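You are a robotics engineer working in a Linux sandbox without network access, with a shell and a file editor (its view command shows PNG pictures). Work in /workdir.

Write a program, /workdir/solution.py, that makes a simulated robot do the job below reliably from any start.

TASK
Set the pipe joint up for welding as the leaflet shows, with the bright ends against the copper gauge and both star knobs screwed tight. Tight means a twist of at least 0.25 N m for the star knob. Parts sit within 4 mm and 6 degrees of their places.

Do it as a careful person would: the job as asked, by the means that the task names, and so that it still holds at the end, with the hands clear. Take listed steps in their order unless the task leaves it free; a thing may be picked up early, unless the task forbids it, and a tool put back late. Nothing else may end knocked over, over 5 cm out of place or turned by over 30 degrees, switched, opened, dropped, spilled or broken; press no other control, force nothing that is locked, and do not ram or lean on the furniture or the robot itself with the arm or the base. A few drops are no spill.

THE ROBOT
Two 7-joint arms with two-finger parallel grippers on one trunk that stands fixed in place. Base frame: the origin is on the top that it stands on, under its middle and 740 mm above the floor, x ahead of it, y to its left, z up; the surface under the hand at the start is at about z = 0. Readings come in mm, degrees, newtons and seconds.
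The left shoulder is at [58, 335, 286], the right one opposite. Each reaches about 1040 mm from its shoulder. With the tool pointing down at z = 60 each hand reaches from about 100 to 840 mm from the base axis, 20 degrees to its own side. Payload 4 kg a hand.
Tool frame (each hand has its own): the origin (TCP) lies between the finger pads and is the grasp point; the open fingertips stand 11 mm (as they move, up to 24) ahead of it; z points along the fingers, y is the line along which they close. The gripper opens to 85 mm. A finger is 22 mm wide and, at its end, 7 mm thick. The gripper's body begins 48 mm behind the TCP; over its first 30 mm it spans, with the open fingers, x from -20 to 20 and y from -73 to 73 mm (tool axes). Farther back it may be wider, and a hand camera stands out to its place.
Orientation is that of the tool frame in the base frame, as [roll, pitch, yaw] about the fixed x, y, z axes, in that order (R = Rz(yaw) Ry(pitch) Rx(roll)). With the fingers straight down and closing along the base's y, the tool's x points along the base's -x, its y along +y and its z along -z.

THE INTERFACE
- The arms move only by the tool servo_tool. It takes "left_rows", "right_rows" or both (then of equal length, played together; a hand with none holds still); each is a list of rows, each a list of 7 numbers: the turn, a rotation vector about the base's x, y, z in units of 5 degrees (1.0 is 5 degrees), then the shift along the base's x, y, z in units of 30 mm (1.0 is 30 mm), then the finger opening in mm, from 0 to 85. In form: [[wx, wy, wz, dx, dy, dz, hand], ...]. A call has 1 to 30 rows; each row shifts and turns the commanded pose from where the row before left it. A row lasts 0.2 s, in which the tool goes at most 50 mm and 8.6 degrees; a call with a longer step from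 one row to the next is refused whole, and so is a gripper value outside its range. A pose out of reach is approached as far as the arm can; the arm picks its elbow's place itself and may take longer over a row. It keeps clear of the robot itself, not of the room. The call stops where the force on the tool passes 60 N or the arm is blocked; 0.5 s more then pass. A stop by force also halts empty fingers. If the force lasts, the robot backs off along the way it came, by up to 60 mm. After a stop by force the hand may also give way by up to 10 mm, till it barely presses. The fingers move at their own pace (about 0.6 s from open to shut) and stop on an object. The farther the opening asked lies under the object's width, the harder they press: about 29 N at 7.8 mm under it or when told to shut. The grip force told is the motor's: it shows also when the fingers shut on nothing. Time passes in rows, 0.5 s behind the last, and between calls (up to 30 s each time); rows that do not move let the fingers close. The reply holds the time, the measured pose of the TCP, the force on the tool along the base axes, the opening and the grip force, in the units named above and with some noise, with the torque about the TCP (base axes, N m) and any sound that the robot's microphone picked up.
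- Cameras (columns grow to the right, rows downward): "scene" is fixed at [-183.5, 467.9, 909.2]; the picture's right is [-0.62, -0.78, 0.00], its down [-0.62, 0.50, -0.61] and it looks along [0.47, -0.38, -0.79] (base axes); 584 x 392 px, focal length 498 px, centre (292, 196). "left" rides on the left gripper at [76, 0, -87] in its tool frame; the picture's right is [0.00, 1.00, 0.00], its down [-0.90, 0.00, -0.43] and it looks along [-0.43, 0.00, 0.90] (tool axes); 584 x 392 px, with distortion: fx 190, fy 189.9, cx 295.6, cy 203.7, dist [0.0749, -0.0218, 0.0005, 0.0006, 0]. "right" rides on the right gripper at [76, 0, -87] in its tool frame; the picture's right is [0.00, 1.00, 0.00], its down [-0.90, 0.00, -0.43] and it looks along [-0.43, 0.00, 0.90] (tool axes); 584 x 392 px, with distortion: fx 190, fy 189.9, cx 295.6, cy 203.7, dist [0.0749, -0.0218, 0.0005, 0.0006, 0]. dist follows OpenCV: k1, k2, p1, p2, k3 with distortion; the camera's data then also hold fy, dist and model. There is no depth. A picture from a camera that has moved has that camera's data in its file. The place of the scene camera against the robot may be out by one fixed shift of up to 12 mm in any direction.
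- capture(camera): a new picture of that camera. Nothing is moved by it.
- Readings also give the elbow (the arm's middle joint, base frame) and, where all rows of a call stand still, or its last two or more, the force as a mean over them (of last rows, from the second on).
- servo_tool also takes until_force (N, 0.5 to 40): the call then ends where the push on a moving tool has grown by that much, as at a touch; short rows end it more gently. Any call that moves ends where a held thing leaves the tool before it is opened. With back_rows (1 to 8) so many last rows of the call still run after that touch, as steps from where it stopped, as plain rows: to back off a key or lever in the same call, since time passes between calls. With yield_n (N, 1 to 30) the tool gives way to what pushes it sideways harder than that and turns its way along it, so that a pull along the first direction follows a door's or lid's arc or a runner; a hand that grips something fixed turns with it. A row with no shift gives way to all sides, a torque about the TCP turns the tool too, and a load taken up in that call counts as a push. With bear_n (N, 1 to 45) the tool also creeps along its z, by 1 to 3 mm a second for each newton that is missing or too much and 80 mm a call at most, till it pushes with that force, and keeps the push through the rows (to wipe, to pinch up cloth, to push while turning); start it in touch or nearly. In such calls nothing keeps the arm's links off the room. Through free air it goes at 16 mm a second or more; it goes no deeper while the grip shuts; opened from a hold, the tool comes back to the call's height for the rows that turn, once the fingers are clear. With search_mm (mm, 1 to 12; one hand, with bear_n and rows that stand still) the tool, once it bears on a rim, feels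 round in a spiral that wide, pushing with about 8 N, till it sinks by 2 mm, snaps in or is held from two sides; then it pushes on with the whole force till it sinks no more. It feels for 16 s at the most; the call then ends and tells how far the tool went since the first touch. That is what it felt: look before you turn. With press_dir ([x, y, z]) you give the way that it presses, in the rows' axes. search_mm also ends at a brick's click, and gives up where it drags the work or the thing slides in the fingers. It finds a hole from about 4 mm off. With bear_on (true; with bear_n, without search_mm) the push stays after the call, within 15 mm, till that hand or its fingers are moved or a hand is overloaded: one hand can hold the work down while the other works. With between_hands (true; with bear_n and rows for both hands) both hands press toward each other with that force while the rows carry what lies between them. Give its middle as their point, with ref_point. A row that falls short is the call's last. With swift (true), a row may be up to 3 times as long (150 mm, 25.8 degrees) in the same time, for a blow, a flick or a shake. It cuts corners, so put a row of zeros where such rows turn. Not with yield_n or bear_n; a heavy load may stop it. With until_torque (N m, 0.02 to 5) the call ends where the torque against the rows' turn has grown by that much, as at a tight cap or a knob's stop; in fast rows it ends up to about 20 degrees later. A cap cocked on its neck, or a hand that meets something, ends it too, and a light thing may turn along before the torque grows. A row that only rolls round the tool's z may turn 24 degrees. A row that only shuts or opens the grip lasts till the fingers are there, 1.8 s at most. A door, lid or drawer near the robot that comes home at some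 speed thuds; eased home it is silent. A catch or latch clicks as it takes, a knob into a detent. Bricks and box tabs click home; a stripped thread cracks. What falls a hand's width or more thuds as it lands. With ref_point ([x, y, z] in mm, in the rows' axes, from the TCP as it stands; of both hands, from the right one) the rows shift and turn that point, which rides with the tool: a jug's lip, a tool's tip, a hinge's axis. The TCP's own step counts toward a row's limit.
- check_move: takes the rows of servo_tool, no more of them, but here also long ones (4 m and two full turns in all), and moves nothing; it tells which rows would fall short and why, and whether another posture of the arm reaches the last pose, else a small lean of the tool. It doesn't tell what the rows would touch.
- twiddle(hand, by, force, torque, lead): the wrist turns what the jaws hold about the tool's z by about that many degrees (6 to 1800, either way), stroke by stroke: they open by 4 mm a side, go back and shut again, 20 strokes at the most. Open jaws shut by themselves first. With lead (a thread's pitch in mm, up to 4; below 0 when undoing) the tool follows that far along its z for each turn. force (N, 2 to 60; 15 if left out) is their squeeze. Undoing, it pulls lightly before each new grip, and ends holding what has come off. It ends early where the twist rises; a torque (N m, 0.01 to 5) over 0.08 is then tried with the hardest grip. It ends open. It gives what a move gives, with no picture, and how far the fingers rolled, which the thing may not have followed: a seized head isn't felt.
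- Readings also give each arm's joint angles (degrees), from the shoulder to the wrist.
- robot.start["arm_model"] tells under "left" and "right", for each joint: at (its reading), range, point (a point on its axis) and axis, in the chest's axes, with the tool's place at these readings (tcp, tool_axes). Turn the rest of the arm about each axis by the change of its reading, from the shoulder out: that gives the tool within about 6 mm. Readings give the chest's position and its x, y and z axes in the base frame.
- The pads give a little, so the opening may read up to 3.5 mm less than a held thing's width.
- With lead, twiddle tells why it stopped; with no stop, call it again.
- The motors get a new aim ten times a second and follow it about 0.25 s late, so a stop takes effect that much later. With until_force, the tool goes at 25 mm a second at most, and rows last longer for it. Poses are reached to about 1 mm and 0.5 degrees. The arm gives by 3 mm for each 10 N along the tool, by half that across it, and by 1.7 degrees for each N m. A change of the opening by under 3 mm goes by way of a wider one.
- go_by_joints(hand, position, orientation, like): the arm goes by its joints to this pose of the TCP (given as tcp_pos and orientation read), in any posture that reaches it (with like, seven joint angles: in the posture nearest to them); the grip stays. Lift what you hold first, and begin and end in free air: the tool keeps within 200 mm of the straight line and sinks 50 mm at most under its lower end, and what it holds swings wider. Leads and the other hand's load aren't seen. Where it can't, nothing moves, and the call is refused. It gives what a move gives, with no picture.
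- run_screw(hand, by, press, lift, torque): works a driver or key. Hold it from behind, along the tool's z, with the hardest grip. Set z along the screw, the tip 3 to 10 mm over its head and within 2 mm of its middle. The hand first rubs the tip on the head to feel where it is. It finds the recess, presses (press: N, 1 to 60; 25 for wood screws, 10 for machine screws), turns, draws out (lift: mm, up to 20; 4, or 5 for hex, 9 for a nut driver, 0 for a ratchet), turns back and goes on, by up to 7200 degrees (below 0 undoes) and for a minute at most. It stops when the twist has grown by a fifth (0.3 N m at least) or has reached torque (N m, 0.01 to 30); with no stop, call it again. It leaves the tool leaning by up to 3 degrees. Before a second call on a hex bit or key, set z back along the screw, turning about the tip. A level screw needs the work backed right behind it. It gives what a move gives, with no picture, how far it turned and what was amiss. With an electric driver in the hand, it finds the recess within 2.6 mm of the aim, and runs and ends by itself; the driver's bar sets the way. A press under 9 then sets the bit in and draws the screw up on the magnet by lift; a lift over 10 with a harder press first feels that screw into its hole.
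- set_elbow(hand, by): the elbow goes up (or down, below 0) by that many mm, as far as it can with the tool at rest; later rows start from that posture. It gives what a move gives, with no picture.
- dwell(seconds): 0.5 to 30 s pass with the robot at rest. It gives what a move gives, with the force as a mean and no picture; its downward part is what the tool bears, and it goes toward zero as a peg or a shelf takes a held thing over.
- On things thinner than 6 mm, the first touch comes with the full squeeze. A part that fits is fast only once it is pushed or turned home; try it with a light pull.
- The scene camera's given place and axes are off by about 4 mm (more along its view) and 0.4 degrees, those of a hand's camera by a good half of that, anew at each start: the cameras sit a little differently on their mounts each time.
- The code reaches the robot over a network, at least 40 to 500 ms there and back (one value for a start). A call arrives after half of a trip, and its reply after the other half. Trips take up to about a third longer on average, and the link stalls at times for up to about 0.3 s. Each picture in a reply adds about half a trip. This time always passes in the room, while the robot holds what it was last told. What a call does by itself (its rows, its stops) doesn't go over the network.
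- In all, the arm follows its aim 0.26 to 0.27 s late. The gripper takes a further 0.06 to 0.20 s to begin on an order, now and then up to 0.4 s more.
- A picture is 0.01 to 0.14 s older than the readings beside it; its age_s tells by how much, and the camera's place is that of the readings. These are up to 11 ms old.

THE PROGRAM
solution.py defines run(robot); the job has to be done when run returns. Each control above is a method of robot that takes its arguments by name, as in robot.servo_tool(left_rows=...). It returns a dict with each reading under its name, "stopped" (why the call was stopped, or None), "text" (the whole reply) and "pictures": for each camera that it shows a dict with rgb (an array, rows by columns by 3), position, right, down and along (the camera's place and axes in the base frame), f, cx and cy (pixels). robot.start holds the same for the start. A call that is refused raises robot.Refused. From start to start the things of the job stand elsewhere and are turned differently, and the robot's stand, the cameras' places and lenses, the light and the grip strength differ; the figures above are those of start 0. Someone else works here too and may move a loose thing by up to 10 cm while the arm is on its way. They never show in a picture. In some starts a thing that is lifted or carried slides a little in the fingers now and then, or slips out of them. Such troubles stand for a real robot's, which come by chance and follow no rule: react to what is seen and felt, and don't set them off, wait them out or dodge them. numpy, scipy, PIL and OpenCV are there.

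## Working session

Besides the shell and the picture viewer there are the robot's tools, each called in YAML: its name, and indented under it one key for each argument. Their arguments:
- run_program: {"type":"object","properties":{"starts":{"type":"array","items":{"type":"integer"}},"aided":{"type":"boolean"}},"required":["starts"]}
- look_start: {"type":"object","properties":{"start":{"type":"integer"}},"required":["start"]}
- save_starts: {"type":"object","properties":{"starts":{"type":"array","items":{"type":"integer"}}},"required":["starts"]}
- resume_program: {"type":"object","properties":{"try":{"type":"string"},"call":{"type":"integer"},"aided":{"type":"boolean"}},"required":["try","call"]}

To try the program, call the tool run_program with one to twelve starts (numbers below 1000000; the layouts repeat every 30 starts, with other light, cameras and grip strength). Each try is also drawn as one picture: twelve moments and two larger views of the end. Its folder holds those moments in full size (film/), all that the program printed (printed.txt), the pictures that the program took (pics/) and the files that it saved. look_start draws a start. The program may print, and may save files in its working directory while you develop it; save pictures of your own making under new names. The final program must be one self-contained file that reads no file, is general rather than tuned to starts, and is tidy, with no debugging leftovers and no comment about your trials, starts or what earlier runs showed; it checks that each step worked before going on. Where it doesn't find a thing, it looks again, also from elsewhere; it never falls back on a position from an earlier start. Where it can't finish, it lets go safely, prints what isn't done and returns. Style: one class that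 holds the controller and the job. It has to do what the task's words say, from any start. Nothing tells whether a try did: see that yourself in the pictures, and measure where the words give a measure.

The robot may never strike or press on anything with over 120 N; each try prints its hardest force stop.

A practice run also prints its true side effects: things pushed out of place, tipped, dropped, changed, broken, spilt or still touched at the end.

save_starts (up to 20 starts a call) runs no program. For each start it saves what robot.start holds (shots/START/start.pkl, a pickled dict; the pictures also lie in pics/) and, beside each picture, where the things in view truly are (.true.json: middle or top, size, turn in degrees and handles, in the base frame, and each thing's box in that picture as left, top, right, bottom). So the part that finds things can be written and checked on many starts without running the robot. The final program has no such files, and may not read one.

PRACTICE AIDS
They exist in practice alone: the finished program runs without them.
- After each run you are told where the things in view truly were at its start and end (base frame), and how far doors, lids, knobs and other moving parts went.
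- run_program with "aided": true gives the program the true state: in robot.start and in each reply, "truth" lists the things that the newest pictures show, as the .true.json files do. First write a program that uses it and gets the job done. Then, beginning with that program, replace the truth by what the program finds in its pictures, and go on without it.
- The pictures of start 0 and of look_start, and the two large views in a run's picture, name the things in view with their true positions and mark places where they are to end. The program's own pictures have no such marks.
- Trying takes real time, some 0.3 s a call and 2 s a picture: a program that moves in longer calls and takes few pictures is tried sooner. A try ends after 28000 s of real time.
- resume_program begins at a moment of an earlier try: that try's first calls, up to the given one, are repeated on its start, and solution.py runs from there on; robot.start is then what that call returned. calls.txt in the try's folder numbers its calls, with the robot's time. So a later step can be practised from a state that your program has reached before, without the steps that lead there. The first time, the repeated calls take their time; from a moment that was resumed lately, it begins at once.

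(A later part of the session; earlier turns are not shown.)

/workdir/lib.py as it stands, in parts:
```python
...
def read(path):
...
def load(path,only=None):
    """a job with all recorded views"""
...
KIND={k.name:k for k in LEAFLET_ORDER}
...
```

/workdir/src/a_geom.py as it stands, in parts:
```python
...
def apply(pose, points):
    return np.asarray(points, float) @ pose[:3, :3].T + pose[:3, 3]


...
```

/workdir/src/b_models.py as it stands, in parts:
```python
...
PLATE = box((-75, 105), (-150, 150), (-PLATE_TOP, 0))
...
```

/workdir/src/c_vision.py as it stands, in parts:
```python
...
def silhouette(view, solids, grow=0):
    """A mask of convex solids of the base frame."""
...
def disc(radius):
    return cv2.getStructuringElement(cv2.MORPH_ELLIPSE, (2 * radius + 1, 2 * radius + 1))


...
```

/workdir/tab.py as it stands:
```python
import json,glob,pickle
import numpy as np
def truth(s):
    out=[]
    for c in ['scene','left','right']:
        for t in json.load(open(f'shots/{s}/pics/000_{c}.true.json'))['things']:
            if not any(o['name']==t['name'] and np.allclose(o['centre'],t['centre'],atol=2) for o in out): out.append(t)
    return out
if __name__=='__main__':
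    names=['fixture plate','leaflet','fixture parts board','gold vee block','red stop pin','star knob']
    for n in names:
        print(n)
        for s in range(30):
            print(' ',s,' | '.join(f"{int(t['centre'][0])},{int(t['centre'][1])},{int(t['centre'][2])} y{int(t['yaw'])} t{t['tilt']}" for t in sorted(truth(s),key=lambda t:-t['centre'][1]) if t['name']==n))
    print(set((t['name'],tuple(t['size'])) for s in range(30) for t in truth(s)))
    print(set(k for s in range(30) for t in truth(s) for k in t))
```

```bash
cd /workdir && cat > t21.py <<'E'
from lib import *
ims=[]
for s in (0,2,3,4,6,7,8,15):
    R=read(f'runs/011_start{s}'); ms=[m for m in R['marks'] if m[0]=='plan' and m[1] in('star knob','pipe')]
    j=load(f'runs/011_start{s}',only=[m[3]['view']-k for m in ms for k in (1,2)]+[3,4,5,6])
    out=[]
    for m in ms[:1]+ms[-2:]:
        k=KIND[m[1]]
        for v in j.views[m[3]['view']-1:m[3]['view']]:
            g=v.rgb.mean(2); t=np.median(g[v.colours['table']>127])
            own=silhouette(v,[apply(m[2],x) for x,_ in k.solids]); own=cv2.erode(own.astype(np.uint8),disc(2))>0
            pl=silhouette(v,[apply(j.plate,PLATE)])&(v.free>0)&(v.colours['grey']>127)&~silhouette(v,[apply(p,x) for n,p in m[3]['placed'] for x,_ in KIND[n].solids],3)
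            f=lambda a:np.round(np.percentile(a,[15,50,85])/t,2) if a.size>50 else None
            out.append(f"{k.name[:4]} t{t:.0f} {f(g[own])} pl{f(g[pl])}")
    print(s,' | '.join(out))
E
python3 t21.py
```

```text
0 pipe t170 [0.55 0.75 1.12] pl[0.38 0.44 0.49] | star t121 [0.34 0.45 0.46] plNone | star t185 [0.27 0.32 0.45] plNone
2 pipe t122 [0.52 0.63 0.76] pl[0.34 0.51 0.59] | star t115 [0.35 0.48 0.49] plNone | star t192 [0.37 0.46 0.53] pl[0.31 0.49 0.55]
3 pipe t126 [0.49 0.63 1.19] pl[0.6  0.78 1.07] | star t146 [0.27 0.8  0.87] plNone | star t106 [0.39 0.46 0.47] pl[0.32 1.12 1.32]
4 pipe t146 [0.56 0.77 1.27] pl[0.4  0.46 0.5 ] | star t126 [0.36 0.45 0.47] pl[0.53 0.68 0.76] | star t153 [0.36 0.43 0.46] pl[0.37 0.55 0.62]
6 pipe t124 [0.53 0.64 0.76] pl[0.34 0.51 0.59] | star t159 [0.25 0.73 0.79] plNone | star t140 [0.27 0.88 0.92] pl[0.32 0.42 0.49]
7 pipe t135 [0.54 0.75 1.28] pl[0.42 0.47 0.52] | star t105 [0.32 0.42 0.44] pl[0.56 0.91 1.21] | star t141 [0.22 0.68 0.74] plNone
8 pipe t154 [0.57 0.78 1.31] pl[0.41 0.46 0.53] | star t175 [0.22 0.82 0.83] plNone | star t164 [0.37 0.42 0.47] pl[0.3  0.43 0.49]
15 pipe t163 [0.51 0.7  1.09] pl[0.37 0.41 0.44] | star t119 [0.39 0.45 0.46] plNone | star t178 [0.34 0.39 0.43] pl[0.3  0.32 0.39]
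```

```bash
cd /workdir && ls && wc -l src/*.py && cat build.py && cat src/a_geom.py
```

```text
base.py
build.py
c4.pkl
cam.py
e1.py
e2.py
e3.py
kin.py
lg
lib.py
mont.py
old_aided.py
pics
runs
shots
solution.py
src
start0
t1.py
t10.py
t11.py
t12.py
t13.py
t14.py
t15.py
t16.py
t17.py
t18.py
t19.py
t2.py
t20.py
t21.py
t3.py
t4.py
t5.py
t6.py
t7.py
t8.py
t9.py
tab.py
v
zoom.py
  152 src/a_geom.py
  216 src/b_models.py
  314 src/c_vision.py
   79 src/d_world.py
  746 src/e_job.py
   71 src/z_dev.py
 1578 total
import sys,glob
fs=[f for f in sorted(glob.glob('src/*.py')) if 'dev' in sys.argv or 'z_dev' not in f]
open('solution.py','w').write(''.join(open(f).read() for f in fs))
"""Sets a pipe joint up for welding on a fixture plate, in the order of the leaflet.

Lengths are in mm, angles in degrees, poses are 4 x 4 matrices. The plate's frame has its origin
on the plate's top under the gauge slot, x toward the clamp posts and y along the pipes.
"""
import functools
import itertools
from types import SimpleNamespace

import cv2
import numpy as np
from scipy import ndimage
from scipy.optimize import least_squares
from scipy.spatial import ConvexHull
from scipy.spatial.distance import cdist
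from scipy.spatial.transform import Rotation

HANDS = ("left", "right")
SIDE = {"left": 1, "right": -1}


# ---------------------------------------------------------------- poses

def shift(x=0.0, y=0.0, z=0.0):
    pose = np.eye(4)
    pose[:3, 3] = x, y, z
    return pose


def turn(x=0.0, y=0.0, z=0.0):
    """The pose that turns by the rotation vector (x, y, z)."""
    pose = np.eye(4)
    pose[:3, :3] = cv2.Rodrigues(np.radians(np.array([x, y, z], float)))[0]
    return pose


def nudge(six):
    return shift(*six[:3]) @ turn(*six[3:])


def inverse(pose):
    out = np.eye(4)
    out[:3, :3] = pose[:3, :3].T
    out[:3, 3] = -pose[:3, :3].T @ pose[:3, 3]
    return out


def apply(pose, points):
    return np.asarray(points, float) @ pose[:3, :3].T + pose[:3, 3]


def rotvec(pose):
    return Rotation.from_matrix(pose[:3, :3]).as_rotvec(degrees=True)


def apart(a, b):
    """Distance and angle between two poses."""
    return np.linalg.norm(a[:3, 3] - b[:3, 3]), np.linalg.norm(rotvec(inverse(a) @ b))


def heading(vector):
    return np.degrees(np.arctan2(vector[1], vector[0]))


def pointing_down(yaw, lean=0.0):
    """A tool with its camera toward yaw; with lean above 0 the wrist leans to the camera's side."""
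    return turn(z=yaw) @ turn(y=lean) @ turn(x=180)


def box(xs, ys, zs):
    return np.array(list(itertools.product(xs, ys, zs)), float)


def circle(radius, z, x=0.0, y=0.0, count=32):
    angle = np.arange(count) * 2 * np.pi / count
    return np.c_[x + radius * np.cos(angle), y + radius * np.sin(angle), np.full(count, float(z))]


def lathe(profile, x=0.0, y=0.0, count=32):
    """The corners of a round solid, given by (radius, z) pairs."""
    return np.vstack([circle(radius, z, x, y, count) for radius, z in profile])


def prism(half_length, section):
    """The corners of a solid that runs along x and has this (y, z) section."""
    return np.array([(x, y, z) for x in (-half_length, half_length) for y, z in section], float)


def fill(corners, spacing):
    """Points on all lines between a solid's corners, about that far apart."""
    lines = [np.linspace(a, b, int(np.linalg.norm(a - b) / spacing) + 2)
             for a, b in itertools.combinations(corners, 2)]
    points = np.vstack([corners] + lines)
    return points[np.unique(np.round(points / spacing), axis=0, return_index=True)[1]]


def unit(vectors):
    return vectors / np.maximum(np.linalg.norm(vectors, axis=-1, keepdims=True), 1e-9)


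def raising(up):
    """The shortest turn that makes this direction point up."""
    axis = np.cross(up, (0, 0, 1))
    angle = np.degrees(np.arctan2(np.linalg.norm(axis), up[2]))
    return turn(*(angle * unit(axis))) if axis.any() else turn(x=angle)


# ---------------------------------------------------------------- cameras

def project(view, points):
    """Pixels of points of the base frame."""
    local = (np.asarray(points, float) - view.pose[:3, 3]) @ view.pose[:3, :3]
    depth = np.maximum(local[..., 2], 1.0)
    x, y = local[..., 0] / depth, local[..., 1] / depth
    square = np.minimum(x * x + y * y, 4.0)
    k1, k2, p1, p2, k3 = view.dist
    gain = 1 + square * (k1 + square * (k2 + square * k3))
    u = x * gain + 2 * p1 * x * y + p2 * (square + 2 * x * x)
    v = y * gain + 2 * p2 * x * y + p1 * (square + 2 * y * y)
    pixels = np.stack([view.lens[0, 0] * u + view.lens[0, 2], view.lens[1, 1] * v + view.lens[1, 2]], -1)
    return np.clip(pixels, -5000, 5000)


def on_level(view, pixels, z):
    """Where the rays of these pixels meet the height z."""
    pixels = np.asarray(pixels, float).reshape(-1, 1, 2)
    flat = cv2.undistortPointsIter(pixels, view.lens, view.dist, None, None, (3, 20, 1e-5)).reshape(-1, 2)
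    rays = np.c_[flat, np.ones(len(flat))] @ view.pose[:3, :3].T
    return view.pose[:3, 3] + rays * ((z - view.pose[2, 3]) / np.minimum(rays[:, 2], -1e-3))[:, None]


def sample(image, pixels):
    """An image's values at these pixels, zero outside the picture; a map of bytes gives shares from 0 to 1."""
    shape = pixels.shape[:-1]
    flat = pixels.reshape(-1, 2).astype(np.float32)
    count = len(flat)
    grid = np.pad(flat, ((0, 256 - count % 256), (0, 0))).reshape(-1, 256, 2)
    values = cv2.remap(image, grid, None, cv2.INTER_LINEAR) / np.float32(255 if image.dtype == np.uint8 else 1)
    return values.reshape(-1, *image.shape[2:])[:count].reshape(*shape, *image.shape[2:])


def tool_pose(reply, hand):
    pose = shift(*reply[hand + "_tcp_pos"])
    pose[:3, :3] = Rotation.from_euler("xyz", reply[hand + "_orientation"], degrees=True).as_matrix()
    return pose


def camera_pose(picture):
    pose = shift(*picture["position"])
    axes = np.array([picture["right"], picture["down"], picture["along"]], float).T
    pose[:3, :3] = Rotation.from_matrix(axes).as_matrix()
    return pose
```

```bash
cd /workdir && cat src/b_models.py
```

```text
# ---------------------------------------------------------------- the fixture and its parts

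PLATE_TOP = 30.0
BOARD_TOP = 9.0
HOLDER_TOP = 23.0
PLATE = box((-75, 105), (-150, 150), (-PLATE_TOP, 0))
HOLES = box((-50, 0, 50), range(-125, 126, 50), (0,))
HOLE_RADIUS = 8.0
FITTINGS = [box((-20, 20), (-6, 6), (0, 14))] + [
    lathe([(radius, 0), (radius, top)], x, y)
    for y in (-50, 50) for radius, x, top in ((4, 45, 90), (11, 85, 60), (4, 85, 75))]
THREAD_PITCH = 1.25
KNOB_TORQUE = 0.4
KNOB_HOME = 72.7


def ring_mark(bright, dark, facing):
    """A round edge on a part's surface: a circle on its bright side, one on its dark side."""
    return SimpleNamespace(points=(bright + dark) / 2, inward=bright - dark,
                           facing=np.broadcast_to(np.array(facing, float), bright.shape))


def peg(x=0.0):
    return lathe([(6, -16), (7.5, -14.5), (7.5, 0)], x)


def make_kind(name, solids, grips, ups, twins, places, entry, marks=(), is_round=False):
    """One kind of part.

    solids: (convex solid, colour) pairs; grips: (frame whose y axis joins the pads, width, depth of the
    fingertips); ups: the directions of its own frame that can point up at rest, the handiest first; twins:
    the turns that leave it alike; places: where it belongs on the plate; entry: how far it sinks into its place.
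    """
    body = [solid for solid, colour in solids if colour == solids[0][1]]
    filling = np.vstack([fill(solid[::1 + 3 * is_round], 9) for solid in body])
    return SimpleNamespace(name=name, solids=solids, colour=solids[0][1], marks=marks, grips=grips,
                           ups=unit(np.array(ups, float)), twins=twins, places=places, entry=entry,
                           is_round=is_round, corners=np.vstack([solid for solid, _ in solids]),
                           filling=filling, middle=(filling.min(0) + filling.max(0)) / 2)


ALL_ROUND = [turn(z=yaw) for yaw in range(0, 360, 15)]
END_FOR_END = [np.eye(4), turn(z=180)]

VEE = make_kind(
    "vee block",
    [(prism(35, [(0, 0), (25 * s, 0), (25 * s, 30), (21 * s, 30), (0, 9)]), "gold") for s in (1, -1)]
    + [(peg(x), "grey") for x in (-25, 25)],
    grips=[(shift(x, 0, 17), 50, 10) for x in (0, 9, 17, 23)] + [(shift(0, 14, 14) @ turn(z=90), 70, 9)],
    ups=[(0, 0, 1), (0, 1, 0), (0, 0.64, 0.77), (1, 0, 0), (0, 0, -1)], twins=END_FOR_END,
    places=[shift(y=y) @ turn(z=90) for y in (50, -50)], entry=16)
PIN = make_kind(
    "stop pin", [(lathe([(12, 0), (12, 39), (8.3, 46)]), "red"), (peg(), "grey")],
    grips=[(shift(z=26), 24, 8)], ups=[(1, 0, 0), (0, 0, 1), (0, 0, -1)], twins=ALL_ROUND,
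    places=[shift(y=y) for y in (125, -125)], entry=16, is_round=True)
GAUGE = make_kind(
    "gauge", [(box((-15, 15), (-1.5, 1.5), (0, 95)), "copper")],
    grips=[(shift(z=82), 3, 11), (shift(z=82) @ turn(z=90), 30, 11)], ups=[(0, 1, 0), (0, 0, 1)],
    twins=END_FOR_END + [shift(z=95) @ turn(x=180), shift(z=95) @ turn(y=180)], places=[np.eye(4)], entry=14)
PIPE = make_kind(
    "pipe", [(lathe([(21, -55), (21, 53), (18.5, 55)]), "grey")],
    marks=[ring_mark(circle(21, 37.5), circle(21, 36.5), circle(1, 0))],
    grips=[(shift(z=z), 42, 7) for z in (0, -8, -15, -22)], ups=[(1, 0, 0), (0, 0, 1), (0, 0, -1)],
    twins=ALL_ROUND, places=[shift(0, 56.5 * s, 39.2) @ turn(x=90 * s) for s in (1, -1)], entry=31, is_round=True)
STRAP = make_kind(
    "clamp strap", [(box((-56, 56), (-12, 12), (0, 12)), "blue")],
    marks=[ring_mark(circle(5.3, z, x), circle(4.3, z, x), (0, 0, z - 6)) for x in (4, 44) for z in (0, 12)],
    grips=[(shift(-4, 0, 6), 24, 8), (shift(-4, 0, 6) @ turn(x=90), 12, 8)], ups=[(0, 0, 1), (0, 1, 0)],
    twins=[np.eye(4), shift(z=12) @ turn(x=180)], places=[shift(41, y, 61) for y in (50, -50)], entry=30)
KNOB = make_kind(
    "star knob", [(lathe([(17.5, 6), (18.7, 8), (18.7, 20), (17.5, 22)]), "grey"), (lathe([(9, 0), (9, 6)]), "grey")],
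    marks=[ring_mark(circle(a, 22), circle(b, 22), (0, 0, 1)) for a, b in ((4.4, 3.4), (5.4, 6.4))],
    grips=[(shift(z=14), 38, 8)], ups=[(0, 0, 1), (1, 0, 0), (0.57, 0, 0.82), (0, 0, -1)], twins=ALL_ROUND,
    places=[shift(45, y, 80.5) for y in (50, -50)], entry=9, is_round=True)
LEAFLET_ORDER = (VEE, PIN, GAUGE, PIPE, STRAP, KNOB)


def middle_of(kind, pose):
    return apply(pose, kind.middle)


def levelled(kind, pose):
    """Of all the poses that a round part seems to have, the one with its y axis level."""
    if not kind.is_round:
        return pose
    return pose @ turn(z=heading(pose[2, :2]))


def misplaced(kind, pose, goal):
    """How far, in mm and degrees, a part is from a goal, allowing for its symmetry."""
    distance = np.linalg.norm(middle_of(kind, pose) - middle_of(kind, goal))
    if kind.is_round:
        return distance, np.degrees(np.arccos(np.clip(pose[:3, 2] @ goal[:3, 2], -1, 1)))
    return distance, min(apart(pose @ twin, goal)[1] for twin in kind.twins)


def overlap(first, second):
    """Whether two parts would fill the same space."""
    close = cdist(*(apply(part.pose, part.kind.filling) for part in (first, second))) < 6
    between = middle_of(first.kind, first.pose) - middle_of(second.kind, second.pose)
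    return max(close.any(0).mean(), close.any(1).mean()) > 0.25 or np.linalg.norm(between) < 18


# ---------------------------------------------------------------- the robot

UPPER_ARM, FOREARM, WRIST_TO_TCP = 420.8, 314.4, 309.4
SHOULDER = {hand: np.array([60.0, 330.0 * SIDE[hand], 286.0]) for hand in HANDS}
JOINT_LIMITS = np.array([165, 115, 175, 142, 160, 113, 155])
FOLDED = np.array([0, -8, 0, 58, 0, 112, 0.0])
STANDS = [lathe([(48, 0), (48, 330)], *SHOULDER[hand][:2], count=16) for hand in HANDS] + [
    lathe([(35, 0), (35, 1000)], count=16), lathe([(52, 0), (52, 105)], count=16), box((-90, 78), (-30, 30), (95, 130))]
CAMERA_IN_TOOL = shift(76, 0, -87) @ turn(y=-25.5) @ turn(z=90)


def fingertip(opening):
    """How far the fingertips stand ahead of the TCP; they swing forward as they close."""
    return np.sqrt(57.15 ** 2 - (opening / 2 - 4.9) ** 2) - 32.4


def hand_solids(opening):
    """The hand as convex solids in the tool frame; the last two are its camera and the wrist's bulge."""
    y, z = opening / 2, fingertip(opening)
    finger = [prism(11, [(y, z), (y + 7, z), (y + 7, z - 40), (y, z - 40)]),
              prism(10.5, [(y + 7, z - 7), (y + 13, z - 10), (y + 14, z - 40), (y + 7, z - 40)]),
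              prism(14, [(y, z - 38), (y + 14, z - 35), (y + 31, z - 47), (y + 31, z - 58), (y, z - 52)]),
              prism(14, [(y + 31, z - 50), (y + 15, z - 55), (45, -100), (72, -95)]),
              prism(20, [(y, z - 42), (y + 15, z - 42), (24, -85), (4, -85)])]
    return finger + [solid * (1, -1, 1) for solid in finger] + [
        lathe([(28, -66), (44, -80), (46, -200)], count=8), box((-20, 20), (-32, 32), (-50, -80)),
        box((30, 95), (-18, 18), (-72, -125)), box((0, 80), (-48, 48), (-140, -180))]


@functools.lru_cache(maxsize=None)
def hand_points(width, opening):
    """Points all over the hand as it closes from an opening to a width."""
    wide, narrow = hand_solids(opening), hand_solids(width)
    return np.vstack([fill(solid, 6) for solid in wide[:10] + narrow[:1] + narrow[5:6]]
                     + [fill(solid, 16) for solid in wide[10:]])


def holds(kind):
    """The ways to hold a part: (cost, the part's pose in the tool frame, width between the pads)."""
    for (frame, width, depth), lean, flip, less in itertools.product(
            kind.grips, range(-180, 180, 15), (0, 180), (0, 4, 8)):
        tool = frame @ turn(y=lean) @ pointing_down(flip) @ shift(z=depth - less - fingertip(width))
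        lever = np.linalg.norm(np.cross(frame[:3, 3] - kind.middle, kind.places[0][2, :3]))
        yield (lever / 18) ** 2 + (less / 4) ** 2 + (width != kind.grips[0][1]), inverse(tool), width


def arm_frames(hand, joints):
    """Elbow, wrist and tool pose for these joint angles."""
    spin = SIDE[hand]
    frame = shift(*SHOULDER[hand]) @ turn(z=-spin * joints[0])
    frames = []
    for bend, twist, length in zip(joints[1::2], joints[2::2], (UPPER_ARM, FOREARM, WRIST_TO_TCP)):
        frame = frame @ turn(y=bend) @ turn(z=spin * twist) @ shift(z=length)
        frames.append(frame)
    return frames[0][:3, 3], frames[1][:3, 3], frames[2] @ turn(z=180)


def posture(hand, tool):
    """Joint angles that reach a tool pose with the elbow straight up, or None."""
    reach = tool[:3, 3] - WRIST_TO_TCP * tool[:3, 2] - SHOULDER[hand]
    cosine = (reach @ reach - UPPER_ARM ** 2 - FOREARM ** 2) / (2 * UPPER_ARM * FOREARM)
    if not -1 < cosine < 0.94 or np.hypot(*reach[:2]) < 120:
        return None
    elbow = np.arccos(cosine)
    shoulder = np.arctan2(np.hypot(*reach[:2]), reach[2]) - np.arctan2(
        FOREARM * np.sin(elbow), UPPER_ARM + FOREARM * cosine)
    azimuth, spin = heading(reach), SIDE[hand]
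    wrist = (turn(z=azimuth) @ turn(y=np.degrees(shoulder + elbow))).T @ tool @ turn(z=180)
    bend = np.degrees(np.arccos(np.clip(wrist[2, 2], -1, 1)))
    joints = np.array([-spin * azimuth, np.degrees(shoulder), 0, np.degrees(elbow),
                       spin * heading(wrist[:2, 2]), bend, spin * heading((-wrist[2, 0], wrist[2, 1]))])
    return joints if bend > 12 and (np.abs(joints) < JOINT_LIMITS).all() else None


def raised(hand, joints, radius, height):
    """A posture in the same direction with the tool pointing down, no farther out and no lower than given."""
    reach = arm_frames(hand, joints)[1] - SHOULDER[hand]
    spot = shift(np.clip(np.hypot(*reach[:2]), 270, radius), 0, max(reach[2] - WRIST_TO_TCP, height - SHOULDER[hand][2]))
    lifted = posture(hand, shift(*SHOULDER[hand]) @ turn(z=heading(reach)) @ spot @ pointing_down(0))
    return None if lifted is None else np.r_[lifted[:6], joints[6]]


def stances(hand, tools):
    """Those tool poses that the arm reaches from above, the easiest first: (cost, pose, joints)."""
    tools = np.asarray(tools)
    leans, rolls = np.degrees(np.arccos(np.clip(-tools[:, 2, 2], -1, 1))), np.degrees(np.arcsin(tools[:, 2, 1].clip(-1, 1)))
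    options = [((lean / 35) ** 2 + (roll / 20) ** 2, tool, posture(hand, tool))
               for lean, roll, tool in zip(leans, rolls, tools) if lean < 63]
    return sorted(((cost + strain(joints), tool, joints) for cost, tool, joints in options if joints is not None),
                  key=lambda option: option[0])


def strain(joints):
    """A cost that grows as a posture nears the ends of the joints or a stretched elbow or wrist."""
    over = np.array([abs(joints[6]) - 100, abs(joints[4]) - 80, 3 * (joints[3] - 132), 1.5 * (45 - joints[3]),
                     2 * (25 - joints[5]), abs(joints[0]) - 90])
    return float(((np.maximum(over, 0) / 30) ** 2).sum())


def arm_balls(hand, joints):
    """The arm as balls: their centres and radii."""
    elbow, wrist, tool = arm_frames(hand, joints)
    on_hand = apply(tool, [(0, 0, -5), (0, 38, -65), (0, -38, -65), (0, 0, -125), (70, 0, -95), (35, 0, -160)])
    centres = np.vstack([np.linspace(SHOULDER[hand], elbow, 8), np.linspace(elbow, wrist, 7)[1:],
                         np.linspace(wrist, apply(tool, (0, 0, -180)), 4)[1:], on_hand])
    return centres, np.r_[np.full(17, 55.0), 45, 40, 40, 48, 32, 55]


def gap_between(first, second):
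    distance = np.linalg.norm(first[0][:, None] - second[0][None], axis=2)
    return (distance - first[1][:, None] - second[1][None]).min()
```

```bash
cd /workdir && cat src/c_vision.py src/d_world.py
```

```text
# ---------------------------------------------------------------- colours and masks

TABLE_TINT = np.array([0.825, 1.0, 0.875])


def table_pixels(rgb):
    colours = rgb.reshape(-1, 3).astype(float) + 4
    green = np.log(colours[:, 1] / np.sqrt(colours[:, 0] * colours[:, 2]))
    return colours[(green > 0.1) & (green < 0.25) & (colours[:, 1] > np.maximum(colours[:, 0] * 1.08, 60))]


def colour_maps(rgb, gains):
    """For each colour, how much every pixel is of it (0 to 255); "bright" is a log brightness."""
    def above(value, limit, width):
        return np.clip(0.5 + (value - limit) / (2 * width), 0, 1)

    smooth = cv2.GaussianBlur(rgb, (0, 0), 0.7)
    burnt = above(smooth.min(2), 225, 20)[..., None]
    logs = np.log(smooth * (gains + (1 - gains) * burnt) + 5).astype(np.float32)
    warm, yellow = logs[..., 0] - logs[..., 1], logs[..., 1] - logs[..., 2]
    gold, red, green = yellow - 1.3 * np.abs(warm), warm - 1.2 * yellow, 0.8 * warm - 0.6 * yellow
    shares = {
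        "gold": above(gold, 0.4, 0.12),
        "red": above(red, 0.25, 0.15) * above(warm, 0.3, 0.1),
        "copper": above(warm, 0.37, 0.08) * above(-red, -0.18, 0.1) * above(-gold, -0.25, 0.1),
        "blue": above(-yellow - 0.5 * warm, 0.25, 0.1) * above(-yellow, 0.08, 0.08),
        "grey": above(green, -0.11, 0.04) * above(-np.hypot(warm, yellow), -0.21, 0.07),
        "table": above(-np.hypot(warm + 0.17, yellow - 0.12), -0.1, 0.02),
        "wood": above(-np.hypot(1.4 * (warm - 0.18), yellow - 0.36), -0.18, 0.02)}
    maps = {colour: np.round(255 * share).astype(np.uint8) for colour, share in shares.items()}
    return {**maps, "bright": 1.5 * np.log(rgb.mean(2) + 10).astype(np.float32)}


def silhouette(view, solids, grow=0):
    """A mask of convex solids of the base frame."""
    mask = np.zeros(view.rgb.shape[:2], np.uint8)
    for solid in solids:
        ahead = solid[(solid - view.pose[:3, 3]) @ view.pose[:3, 2] > 12]
        if len(ahead) > 2:
            cv2.fillConvexPoly(mask, cv2.convexHull(np.round(project(view, ahead) * 8).astype(np.int32)), 1, shift=3)
    return cv2.dilate(mask, disc(grow)) > 0


def disc(radius):
    return cv2.getStructuringElement(cv2.MORPH_ELLIPSE, (2 * radius + 1, 2 * radius + 1))


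def robot_solids(readings, camera):
    """What of the robot can stand in a camera's view."""
    ball = lathe([(0.5, -0.9), (1, -0.3), (1, 0.3), (0.5, 0.9)], count=8)
    solids = []
    for hand in HANDS:
        own = hand == camera
        shapes = hand_solids(readings[hand + "_opening"])
        solids += [apply(tool_pose(readings, hand), solid) for solid in (shapes[:-2] if own else shapes)]
        centres = arm_balls(hand, readings[hand + "_joint angles"])[0][:10 if own else 17]
        solids += [np.vstack([a + 55 * ball, b + 55 * ball]) for a, b in zip(centres, centres[1:])]
    return solids + STANDS


def screened(views, solids):
    """The views, with these convex solids known to hide what lies behind them."""
    screens = [ConvexHull(solid).equations for solid in solids]
    return [SimpleNamespace(**{**vars(view), "screens": screens}) for view in views]


def visible(view, points):
    clear = sample(view.free, project(view, points)) > 0.99
    for planes in view.screens:
        start, end = (ends @ planes[:, :3].T + planes[:, 3] + 0.3 for ends in (points, view.pose[:3, 3]))
        crossing = start / np.where(start == end, 1e-9, start - end)
        clear &= np.where(start >= end, crossing, 0).max(1).clip(0) >= np.where(start < end, crossing, 1).min(1)
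    return clear


def patches(mask, least):
    """The mask without its patches of fewer pixels than that."""
    _, labels, stats, _ = cv2.connectedComponentsWithStats(mask.astype(np.uint8), connectivity=4)
    return (stats[:, cv2.CC_STAT_AREA] >= least)[labels] & mask


# ---------------------------------------------------------------- finding the plate

def dark_spots(view):
    """The places at the plate's height where a view shows a dark spot of a hole's size."""
    grid = np.stack(np.meshgrid(np.arange(0, 950, 2.0), np.arange(-900, 800, 2.0), PLATE_TOP, indexing="ij"), -1)[:, :, 0]
    pixels = project(view, grid)
    bright = cv2.GaussianBlur(sample(view.colours["bright"], pixels), (0, 0), 1.0)
    rim = disc(7) - np.pad(disc(6), 1)
    contrast = cv2.erode(bright, rim) - cv2.dilate(bright, disc(1))
    on_grey = cv2.filter2D(sample(view.colours["grey"] & view.free, pixels), -1, rim / rim.sum()) > 0.6
    return grid[(contrast > 0.35) & (contrast == cv2.dilate(contrast, disc(8))) & on_grey]


def guess_plate(views):
    """The plate's pose from the grid of its holes, or None."""
    face = box(np.linspace(-68, 98, 9), np.linspace(-143, 143, 13), (0,))
    best, best_score = None, 12
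    for view in views:
        spots = dark_spots(view)
        for a, b in itertools.permutations(spots, 2):
            if abs(np.linalg.norm(b - a) - 50) > 3:
                continue
            frame = shift(*a) @ turn(z=heading(b - a) - 90)
            local = apply(inverse(frame), spots)
            for hole in HOLES:
                distance = np.linalg.norm((local + hole)[:, None] - HOLES[None], axis=2)
                matched = (distance.min(0) < 5).sum()
                if matched < 8 or matched + 10 <= best_score:
                    continue
                pose = frame @ shift(*-hole)
                points = apply(pose, face)
                grey = (2 * sample(view.colours["grey"], project(view, points)) - 1) * visible(view, points)
                score = matched + 10 * grey.mean() - 0.1 * np.minimum(distance.min(0), 5).mean()
                if score > best_score:
                    best, best_score = pose, score
    return best


def measure_holes(view, plate):
    """The holes that a view shows whole, and the pixels of their middles."""
    patch = np.stack(np.meshgrid(np.arange(-20, 20.1, 0.5), np.arange(-20, 20.1, 0.5), 0, indexing="ij"), -1)[:, :, 0]
    grey = view.rgb.mean(2, dtype=np.float32)
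    holes, pixels = [], []
    for hole in HOLES:
        where = project(view, apply(plate, hole + patch))
        shade = sample(grey, where)
        labels = ndimage.label(shade < (np.median(shade) + np.percentile(shade, 5)) / 2)[0]
        near = labels[28:53, 28:53]
        if not near.any():
            continue
        spot = labels == np.bincount(near[near > 0]).argmax()
        middle = patch[spot].mean(0)
        distance = np.linalg.norm(patch - middle, axis=2)
        whole = sample(view.free, where)[distance < HOLE_RADIUS + 2].min() > 0.99
        if whole and distance[spot].max() < HOLE_RADIUS + 1 and distance[~spot].min() > HOLE_RADIUS - 1.5:
            holes.append(hole)
            pixels.append(project(view, apply(plate, hole + middle)))
    return np.reshape(holes, (-1, 3)), np.reshape(pixels, (-1, 2))


# ---------------------------------------------------------------- finding the parts

def outline(kind, pose, view):
    """The edges that a part should show: (colour, points of the part, outward normals in the picture)."""
    def seen(points):
        return project(view, apply(pose, points))

    def normals_of(points, tangents, inward):
        along = unit(seen(points + 0.05 * unit(tangents)) - seen(points))
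        normals = np.c_[along[:, 1], -along[:, 0]]
        return normals * np.where((normals * inward).sum(1) > 0, -1, 1)[:, None]

    rims = [solid[cv2.convexHull(seen(solid).astype(np.float32), returnPoints=False).ravel()]
            for solid, _ in kind.solids]
    rims = [np.vstack([rim, rim[:1]]) for rim in rims]
    polygons = [seen(rim) for rim in rims]
    edges = []
    for index, (rim, polygon) in enumerate(zip(rims, polygons)):
        length = np.r_[0, np.cumsum(np.linalg.norm(np.diff(polygon, axis=0), axis=1) + 1e-6)]
        count = int(np.clip(length[-1] / 2.5, 16, 110))
        stations = (np.arange(count) + 0.5) * length[-1] / count
        side = np.searchsorted(length, stations) - 1
        tangents = rim[side + 1] - rim[side]
        points = rim[side] + tangents * ((stations - length[side]) / np.diff(length)[side])[:, None]
        normals = normals_of(points, tangents, polygon[:-1].mean(0) - seen(points))
        beyond = seen(points) + 1.5 * normals
        bare = np.ones(count, bool)
        for other in polygons[:index] + polygons[index + 1:]:
            sides, offsets = np.diff(other, axis=0), beyond[:, None] - other[:-1]
            cross = sides[:, 0] * offsets[..., 1] - sides[:, 1] * offsets[..., 0]
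            bare &= (cross.min(1) < 0) & (cross.max(1) > 0)
        edges.append((kind.solids[index][1], points[bare], normals[bare]))
    eye = apply(inverse(pose), view.pose[:3, 3])
    for mark in kind.marks:
        shown = (unit(eye - mark.points) * unit(mark.facing)).sum(1) > 0.3
        tangents = np.roll(mark.points, 1, 0) - np.roll(mark.points, -1, 0)
        normals = normals_of(mark.points, tangents, seen(mark.points + mark.inward) - seen(mark.points))
        edges.append(("bright", mark.points[shown], normals[shown]))
    hidden_below = HOLDER_TOP + 9 if kind is GAUGE and abs(pose[2, 2]) > 0.9 else -np.inf
    clear = [visible(view, apply(pose, points)) & (apply(pose, points)[:, 2] > hidden_below) for _, points, _ in edges]
    return [(colour, points[keep], normals[keep]) for (colour, points, normals), keep in zip(edges, clear) if keep.any()]


def probe_edges(view, colour, pixels, normals, reach):
    """Along each normal, where the colour ends: the offset, how sure that is, and the colour's step there."""
    offsets = np.arange(-2 * reach - 5, 2 * reach + 6) / 2
    where = pixels[:, None] + offsets[None, :, None] * normals[:, None]
    shade, rgb = sample(view.colours[colour], where), 255 * sample(view.rgb, where)
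    step = np.clip(ndimage.correlate1d(shade, np.array([1, 1, 1, 0, 0, 0, -1, -1, -1]) / 3, axis=1), 0, 1)
    slope = np.linalg.norm(np.roll(rgb, 1, 1) - np.roll(rgb, -1, 1), axis=2)
    strength = (step + 0.12 * (colour != "bright")) * (np.minimum(slope, 25) + 5 if reach > 3 else slope)
    strength *= (sample(view.free, where) > 0.99) * np.exp(-0.5 * (offsets / reach) ** 2) * (np.abs(offsets) <= reach)
    rows, peak = np.arange(len(pixels)), np.clip(strength.argmax(1), 2, len(offsets) - 3)
    sure = np.minimum(strength[rows, peak] / 12, 1)
    peak += np.stack([slope[rows, peak + k] for k in (-1, 0, 1)]).argmax(0) - 1
    before, at, after = (slope[rows, peak + k] for k in (-1, 0, 1))
    fraction = np.clip(0.5 * (after - before) / np.maximum(2 * at - before - after, 1e-3), -0.5, 0.5)
    return offsets[peak] + fraction / 2, sure, step[rows, peak]


def fit(kind, pose, views, spread, axes=None, reaches=(10, 10, 6, 4, 2, 2, 2)):
    """Moves a part until its edges lie on those of the pictures.

    spread: how far it may shift along and turn about the three axes (those of the base, if none are given).
    """
    pivot = shift(*middle_of(kind, pose))
    if axes is not None:
        pivot[:3, :3] = axes[:3, :3]
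    local, spread, six = inverse(pivot) @ pose, np.array(spread, float), np.zeros(6)
    for reach in reaches:
        now = pivot @ nudge(six) @ local
        varied = [pivot @ nudge(six + 0.05 * step) @ local for step in np.eye(6)]
        slopes, gaps, weights = [np.zeros((0, 6))], [np.zeros(0)], [np.zeros(0)]
        for view in views:
            for colour, points, normals in outline(kind, now, view):
                pixels = project(view, np.stack([apply(each, points) for each in [now] + varied]))
                offset, sure, _ = probe_edges(view, colour, pixels[0], normals, reach)
                slopes.append(((pixels[1:] - pixels[0]) * normals).sum(2).T / 0.05)
                gaps.append(offset)
                weights.append(sure * (1.0 if colour in (kind.colour, "bright") else 0.3))
        slopes, gaps, weights = np.vstack(slopes), np.concatenate(gaps), np.concatenate(weights)
        change = np.zeros(6)
        for scale in (0.6 * reach, 0.3 * reach, 0.2 * reach):
            trust = weights / (1 + ((gaps - slopes @ change) / scale) ** 2)
            change = np.linalg.solve(slopes.T * trust @ slopes + np.diag(spread ** -2),
                                     slopes.T @ (trust * gaps) - six / spread ** 2)
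        six += change
    return pivot @ nudge(six) @ local


def agreement(kind, pose, views):
    """How well (0 to 1) the pictures bear a pose out; views that hardly show the part do not count."""
    body = [apply(pose, solid) for solid, colour in kind.solids if colour == kind.colour]
    pegs = [apply(pose, solid[:32].mean(0)) for solid, colour in kind.solids if colour != kind.colour]
    scores = []
    for view, past_body in zip(views, screened(views, body)):
        edges, marks = [], []
        for colour, points, normals in outline(kind, pose, view):
            offset, sure, step = probe_edges(view, colour, project(view, apply(pose, points)), normals, 2)
            hit = np.minimum(step / 0.4 + 0.4 * sure * (colour == "grey"), 1) * np.exp(-0.5 * (offset / 1.1) ** 4)
            (marks if colour == "bright" else edges).extend(hit)
        if len(edges) < 10:
            continue
        score = np.mean(edges)
        if kind.marks:
            score = 0.75 * score + 0.25 * (np.mean(marks) if len(marks) >= 5 else 0.5)
        if pegs:
            absent = sample(view.colours[kind.colour], project(view, pegs)) * visible(past_body, np.array(pegs))
            score -= 0.25 * absent.mean()
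        scores.append(score)
    return float(np.mean((sorted(scores, reverse=True) + [0.3, 0.3])[:max(2, len(scores) - 1)]))


def blobs(kind, view):
    """The middle pixels of patches that have the part's colour and about its size."""
    mask = ((view.colours[kind.colour] & view.free) > 127).astype(np.uint8)
    if kind.colour == "grey":
        mask = cv2.morphologyEx(mask, cv2.MORPH_OPEN, disc(2))
    _, _, stats, middles = cv2.connectedComponentsWithStats(cv2.morphologyEx(mask, cv2.MORPH_CLOSE, disc(1)))
    face = np.sort(np.ptp(kind.filling, axis=0))[1:].prod()
    for area, pixel in zip(stats[1:, cv2.CC_STAT_AREA], middles[1:]):
        if area >= 25:
            ball = on_level(view, pixel, 30) + 10 * np.vstack([np.eye(3), -np.eye(3), circle(1, 0, count=8)])
            size = area * 260 / max(cv2.contourArea(cv2.convexHull(project(view, ball).astype(np.float32))), 1e-3)
            if 0.2 * face < size < 3.5 * face:
                yield pixel


def rest_poses(kind, views, pixel):
    """The ways to lie behind a pixel of the first view that best agree with the part's colour in all views."""
    points, best = 0.85 * kind.filling[::len(kind.filling) // 70 + 1] + 0.15 * kind.middle, []
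    for up in kind.ups:
        laid = raising(up) @ shift(*-kind.middle)
        yaws = (0,) if kind.is_round and abs(up[2]) > 0.99 else range(0, 360, 12)
        spots = [on_level(views[0], pixel, floor - apply(laid, kind.corners)[:, 2].min())[0] for floor in range(0, 70, 10)]
        poses = np.array([shift(*spot) @ turn(z=yaw) @ laid for spot in spots for yaw in yaws])
        cloud = points @ poses[:, :3, :3].transpose(0, 2, 1) + poses[:, None, :3, 3]
        shares = [((sample(view.colours[kind.colour], pixels) - 0.5) * sample(view.free, pixels)).mean(1)
                  for view in views for pixels in [project(view, cloud)]]
        match = shares[0] + np.maximum(shares, -0.1).sum(0)
        best.append((match.max(), poses[match.argmax()]))
    for match, pose in best:
        if match > max(0.3, 0.6 * max(match for match, _ in best)):
            yield pose
            turned = shift(*middle_of(kind, pose)) @ turn(z=180) @ shift(*-middle_of(kind, pose)) @ pose
            if misplaced(kind, turned, pose)[1] > 20:
                yield turned


def nearest_views(views, point, count=4):
    shown = [view for view in views if visible(view, point + box((-8, 8), (-8, 8), (0,))).any()]
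    return sorted(shown, key=lambda view: np.linalg.norm(view.pose[:3, 3] - point))[:count]


def search(kind, views, newest, wanted):
    """The parts of a kind that so many newest views show at spots for which wanted(spot) holds, the surest first."""
    found = []
    for view in views[-newest:]:
        for pixel in blobs(kind, view):
            spot = on_level(view, pixel, 30)[0]
            if not wanted(spot) or sum(part.score > 0.7 and np.linalg.norm(
                    project(view, middle_of(kind, part.pose)) - pixel) < 12 for part in found) > 1:
                continue
            others = [view] + [other for other in nearest_views(views, spot) if other is not view][:3]
            fits = [fit(kind, pose, others, (15, 15, 15, 4, 4, 15)) for pose in rest_poses(kind, others, pixel)]
            parts = [SimpleNamespace(kind=kind, pose=levelled(kind, pose), score=agreement(
                kind, pose, nearest_views(views, middle_of(kind, pose))))
                for pose in fits if -8 < apply(pose, kind.corners)[:, 2].min() < 115]
            found += sorted(parts, key=lambda part: -part.score)[:1]
    found.sort(key=lambda part: -part.score)
    return [part for rank, part in enumerate(found) if not any(overlap(part, better) for better in found[:rank])]


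# ---------------------------------------------------------------- the bench as a map of heights

MAP_CORNER = np.array([-320.0, -1024.0])
CELL, VOXEL = 4, 16
CELLS = MAP_CORNER + CELL * (np.moveaxis(np.indices((320, 500)), 0, -1) + 0.5)
LEVELS = (0, 9, 18, 30, 45, 60, 80, 105, 135, 170, 210)
UNSEEN, WALL = 280, 1000


def solids_of(parts):
    return [apply(part.pose, solid) for part in parts for solid, _ in part.kind.solids]


def floor_seen(view, plate, parts):
    """For each pixel, the height of the table, board or plate that it shows, or would but for the parts."""
    wood, table = (view.colours[colour] > 127 for colour in ("wood", "table"))
    ground = patches(cv2.dilate((wood | table).astype(np.uint8), disc(1)) > 0, 2500)
    floor = np.select([patches(table, 60) & ground, patches(wood, 150) & ground], [0, BOARD_TOP], WALL)
    known = solids_of(parts)
    if plate is not None:
        floor[silhouette(view, [apply(plate, PLATE)])] = PLATE_TOP
        known += [apply(plate, solid) for solid in FITTINGS]
    covered = silhouette(view, known, 2)
    foreign = cv2.morphologyEx(((floor == WALL) & ~covered).astype(np.uint8), cv2.MORPH_OPEN, disc(2)) > 0
    unknown = ((floor == WALL) & ~foreign) | covered | (view.free == 0)
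    floor = floor[tuple(ndimage.distance_transform_edt(unknown, return_distances=False, return_indices=True))]
    return np.where(view.free == 0, WALL, floor)


def carve(heights, view, plate=None, parts=()):
    """Lowers the map wherever the view sees past a height to the floor behind."""
    floor = np.pad(floor_seen(view, plate, parts), 1, constant_values=WALL)
    near = np.linalg.norm(CELLS - view.pose[:2, 3], axis=2) < 1.6 * view.pose[2, 3]
    for level in LEVELS:
        open_cells = np.nonzero(near & (heights > level))
        pixels = project(view, np.c_[CELLS[open_cells], np.full(len(open_cells[0]), level)])
        column, row = np.clip(np.round(pixels).astype(int) + 1, 0, np.array(floor.shape[::-1]) - 1).T
        heights[tuple(index[floor[row, column] <= level] for index in open_cells)] = level


def bench_of(heights):
    """The cells over the table and round the robot; walls may stand anywhere else."""
    table = patches(cv2.morphologyEx((heights == 0).astype(np.uint8), cv2.MORPH_OPEN, disc(3)) > 0, 400)
    robot = np.vstack([circle(135, 0, *SHOULDER[hand][:2]) for hand in HANDS] + [circle(200, 0)])
    corners = np.vstack([np.argwhere(table), (robot[:, :2] - MAP_CORNER) / CELL]).astype(np.int32)
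    return cv2.fillConvexPoly(np.zeros(heights.shape, np.uint8), cv2.convexHull(corners[:, ::-1].copy()), 1) > 0


def relief(heights, solids):
    """A map of heights by the millimetre, with the walls and these convex solids on it."""
    fine = np.where(bench_of(heights), heights, WALL).astype(np.float32).repeat(CELL, 0).repeat(CELL, 1)
    for solid in solids:
        low, high = (np.clip(corner[:2] - MAP_CORNER, 0, fine.shape).astype(int) for corner in (solid.min(0), solid.max(0) + 1))
        window = np.s_[low[0]:high[0], low[1]:high[1]]
        planes = ConvexHull(solid).equations
        rise = np.where(np.abs(planes[:, 2]) < 1e-4, 1e-4, planes[:, 2])
        z = -((np.moveaxis(np.mgrid[window], 0, -1) + MAP_CORNER + 0.5) @ planes[:, :2].T + planes[:, 3]) / rise
        top, bottom = z[..., rise > 0].min(-1), z[..., rise < 0].max(-1)
        fine[window] = np.maximum(fine[window], np.where(top >= bottom, top, 0))
    return fine


def height_under(fine, points):
    cells = np.clip((points[..., :2] - MAP_CORNER).astype(int), 0, np.array(fine.shape) - 1)
    return fine[cells[..., 0], cells[..., 1]]


def distance_field(fine):
    """For each voxel over the bench, how far the nearest thing is."""
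    coarse = fine.reshape(fine.shape[0] // VOXEL, VOXEL, -1, VOXEL).max((1, 3))
    return VOXEL * (ndimage.distance_transform_edt(coarse[..., None] < VOXEL * np.arange(60)) - 0.5)


def room_around(field, balls):
    """The least gap between any of the balls and the things on the bench."""
    voxels = (balls[0] - np.r_[MAP_CORNER, 0]) / VOXEL - 0.5
    return (ndimage.map_coordinates(field, voxels.T, order=1, mode="nearest") - balls[1]).min()
```

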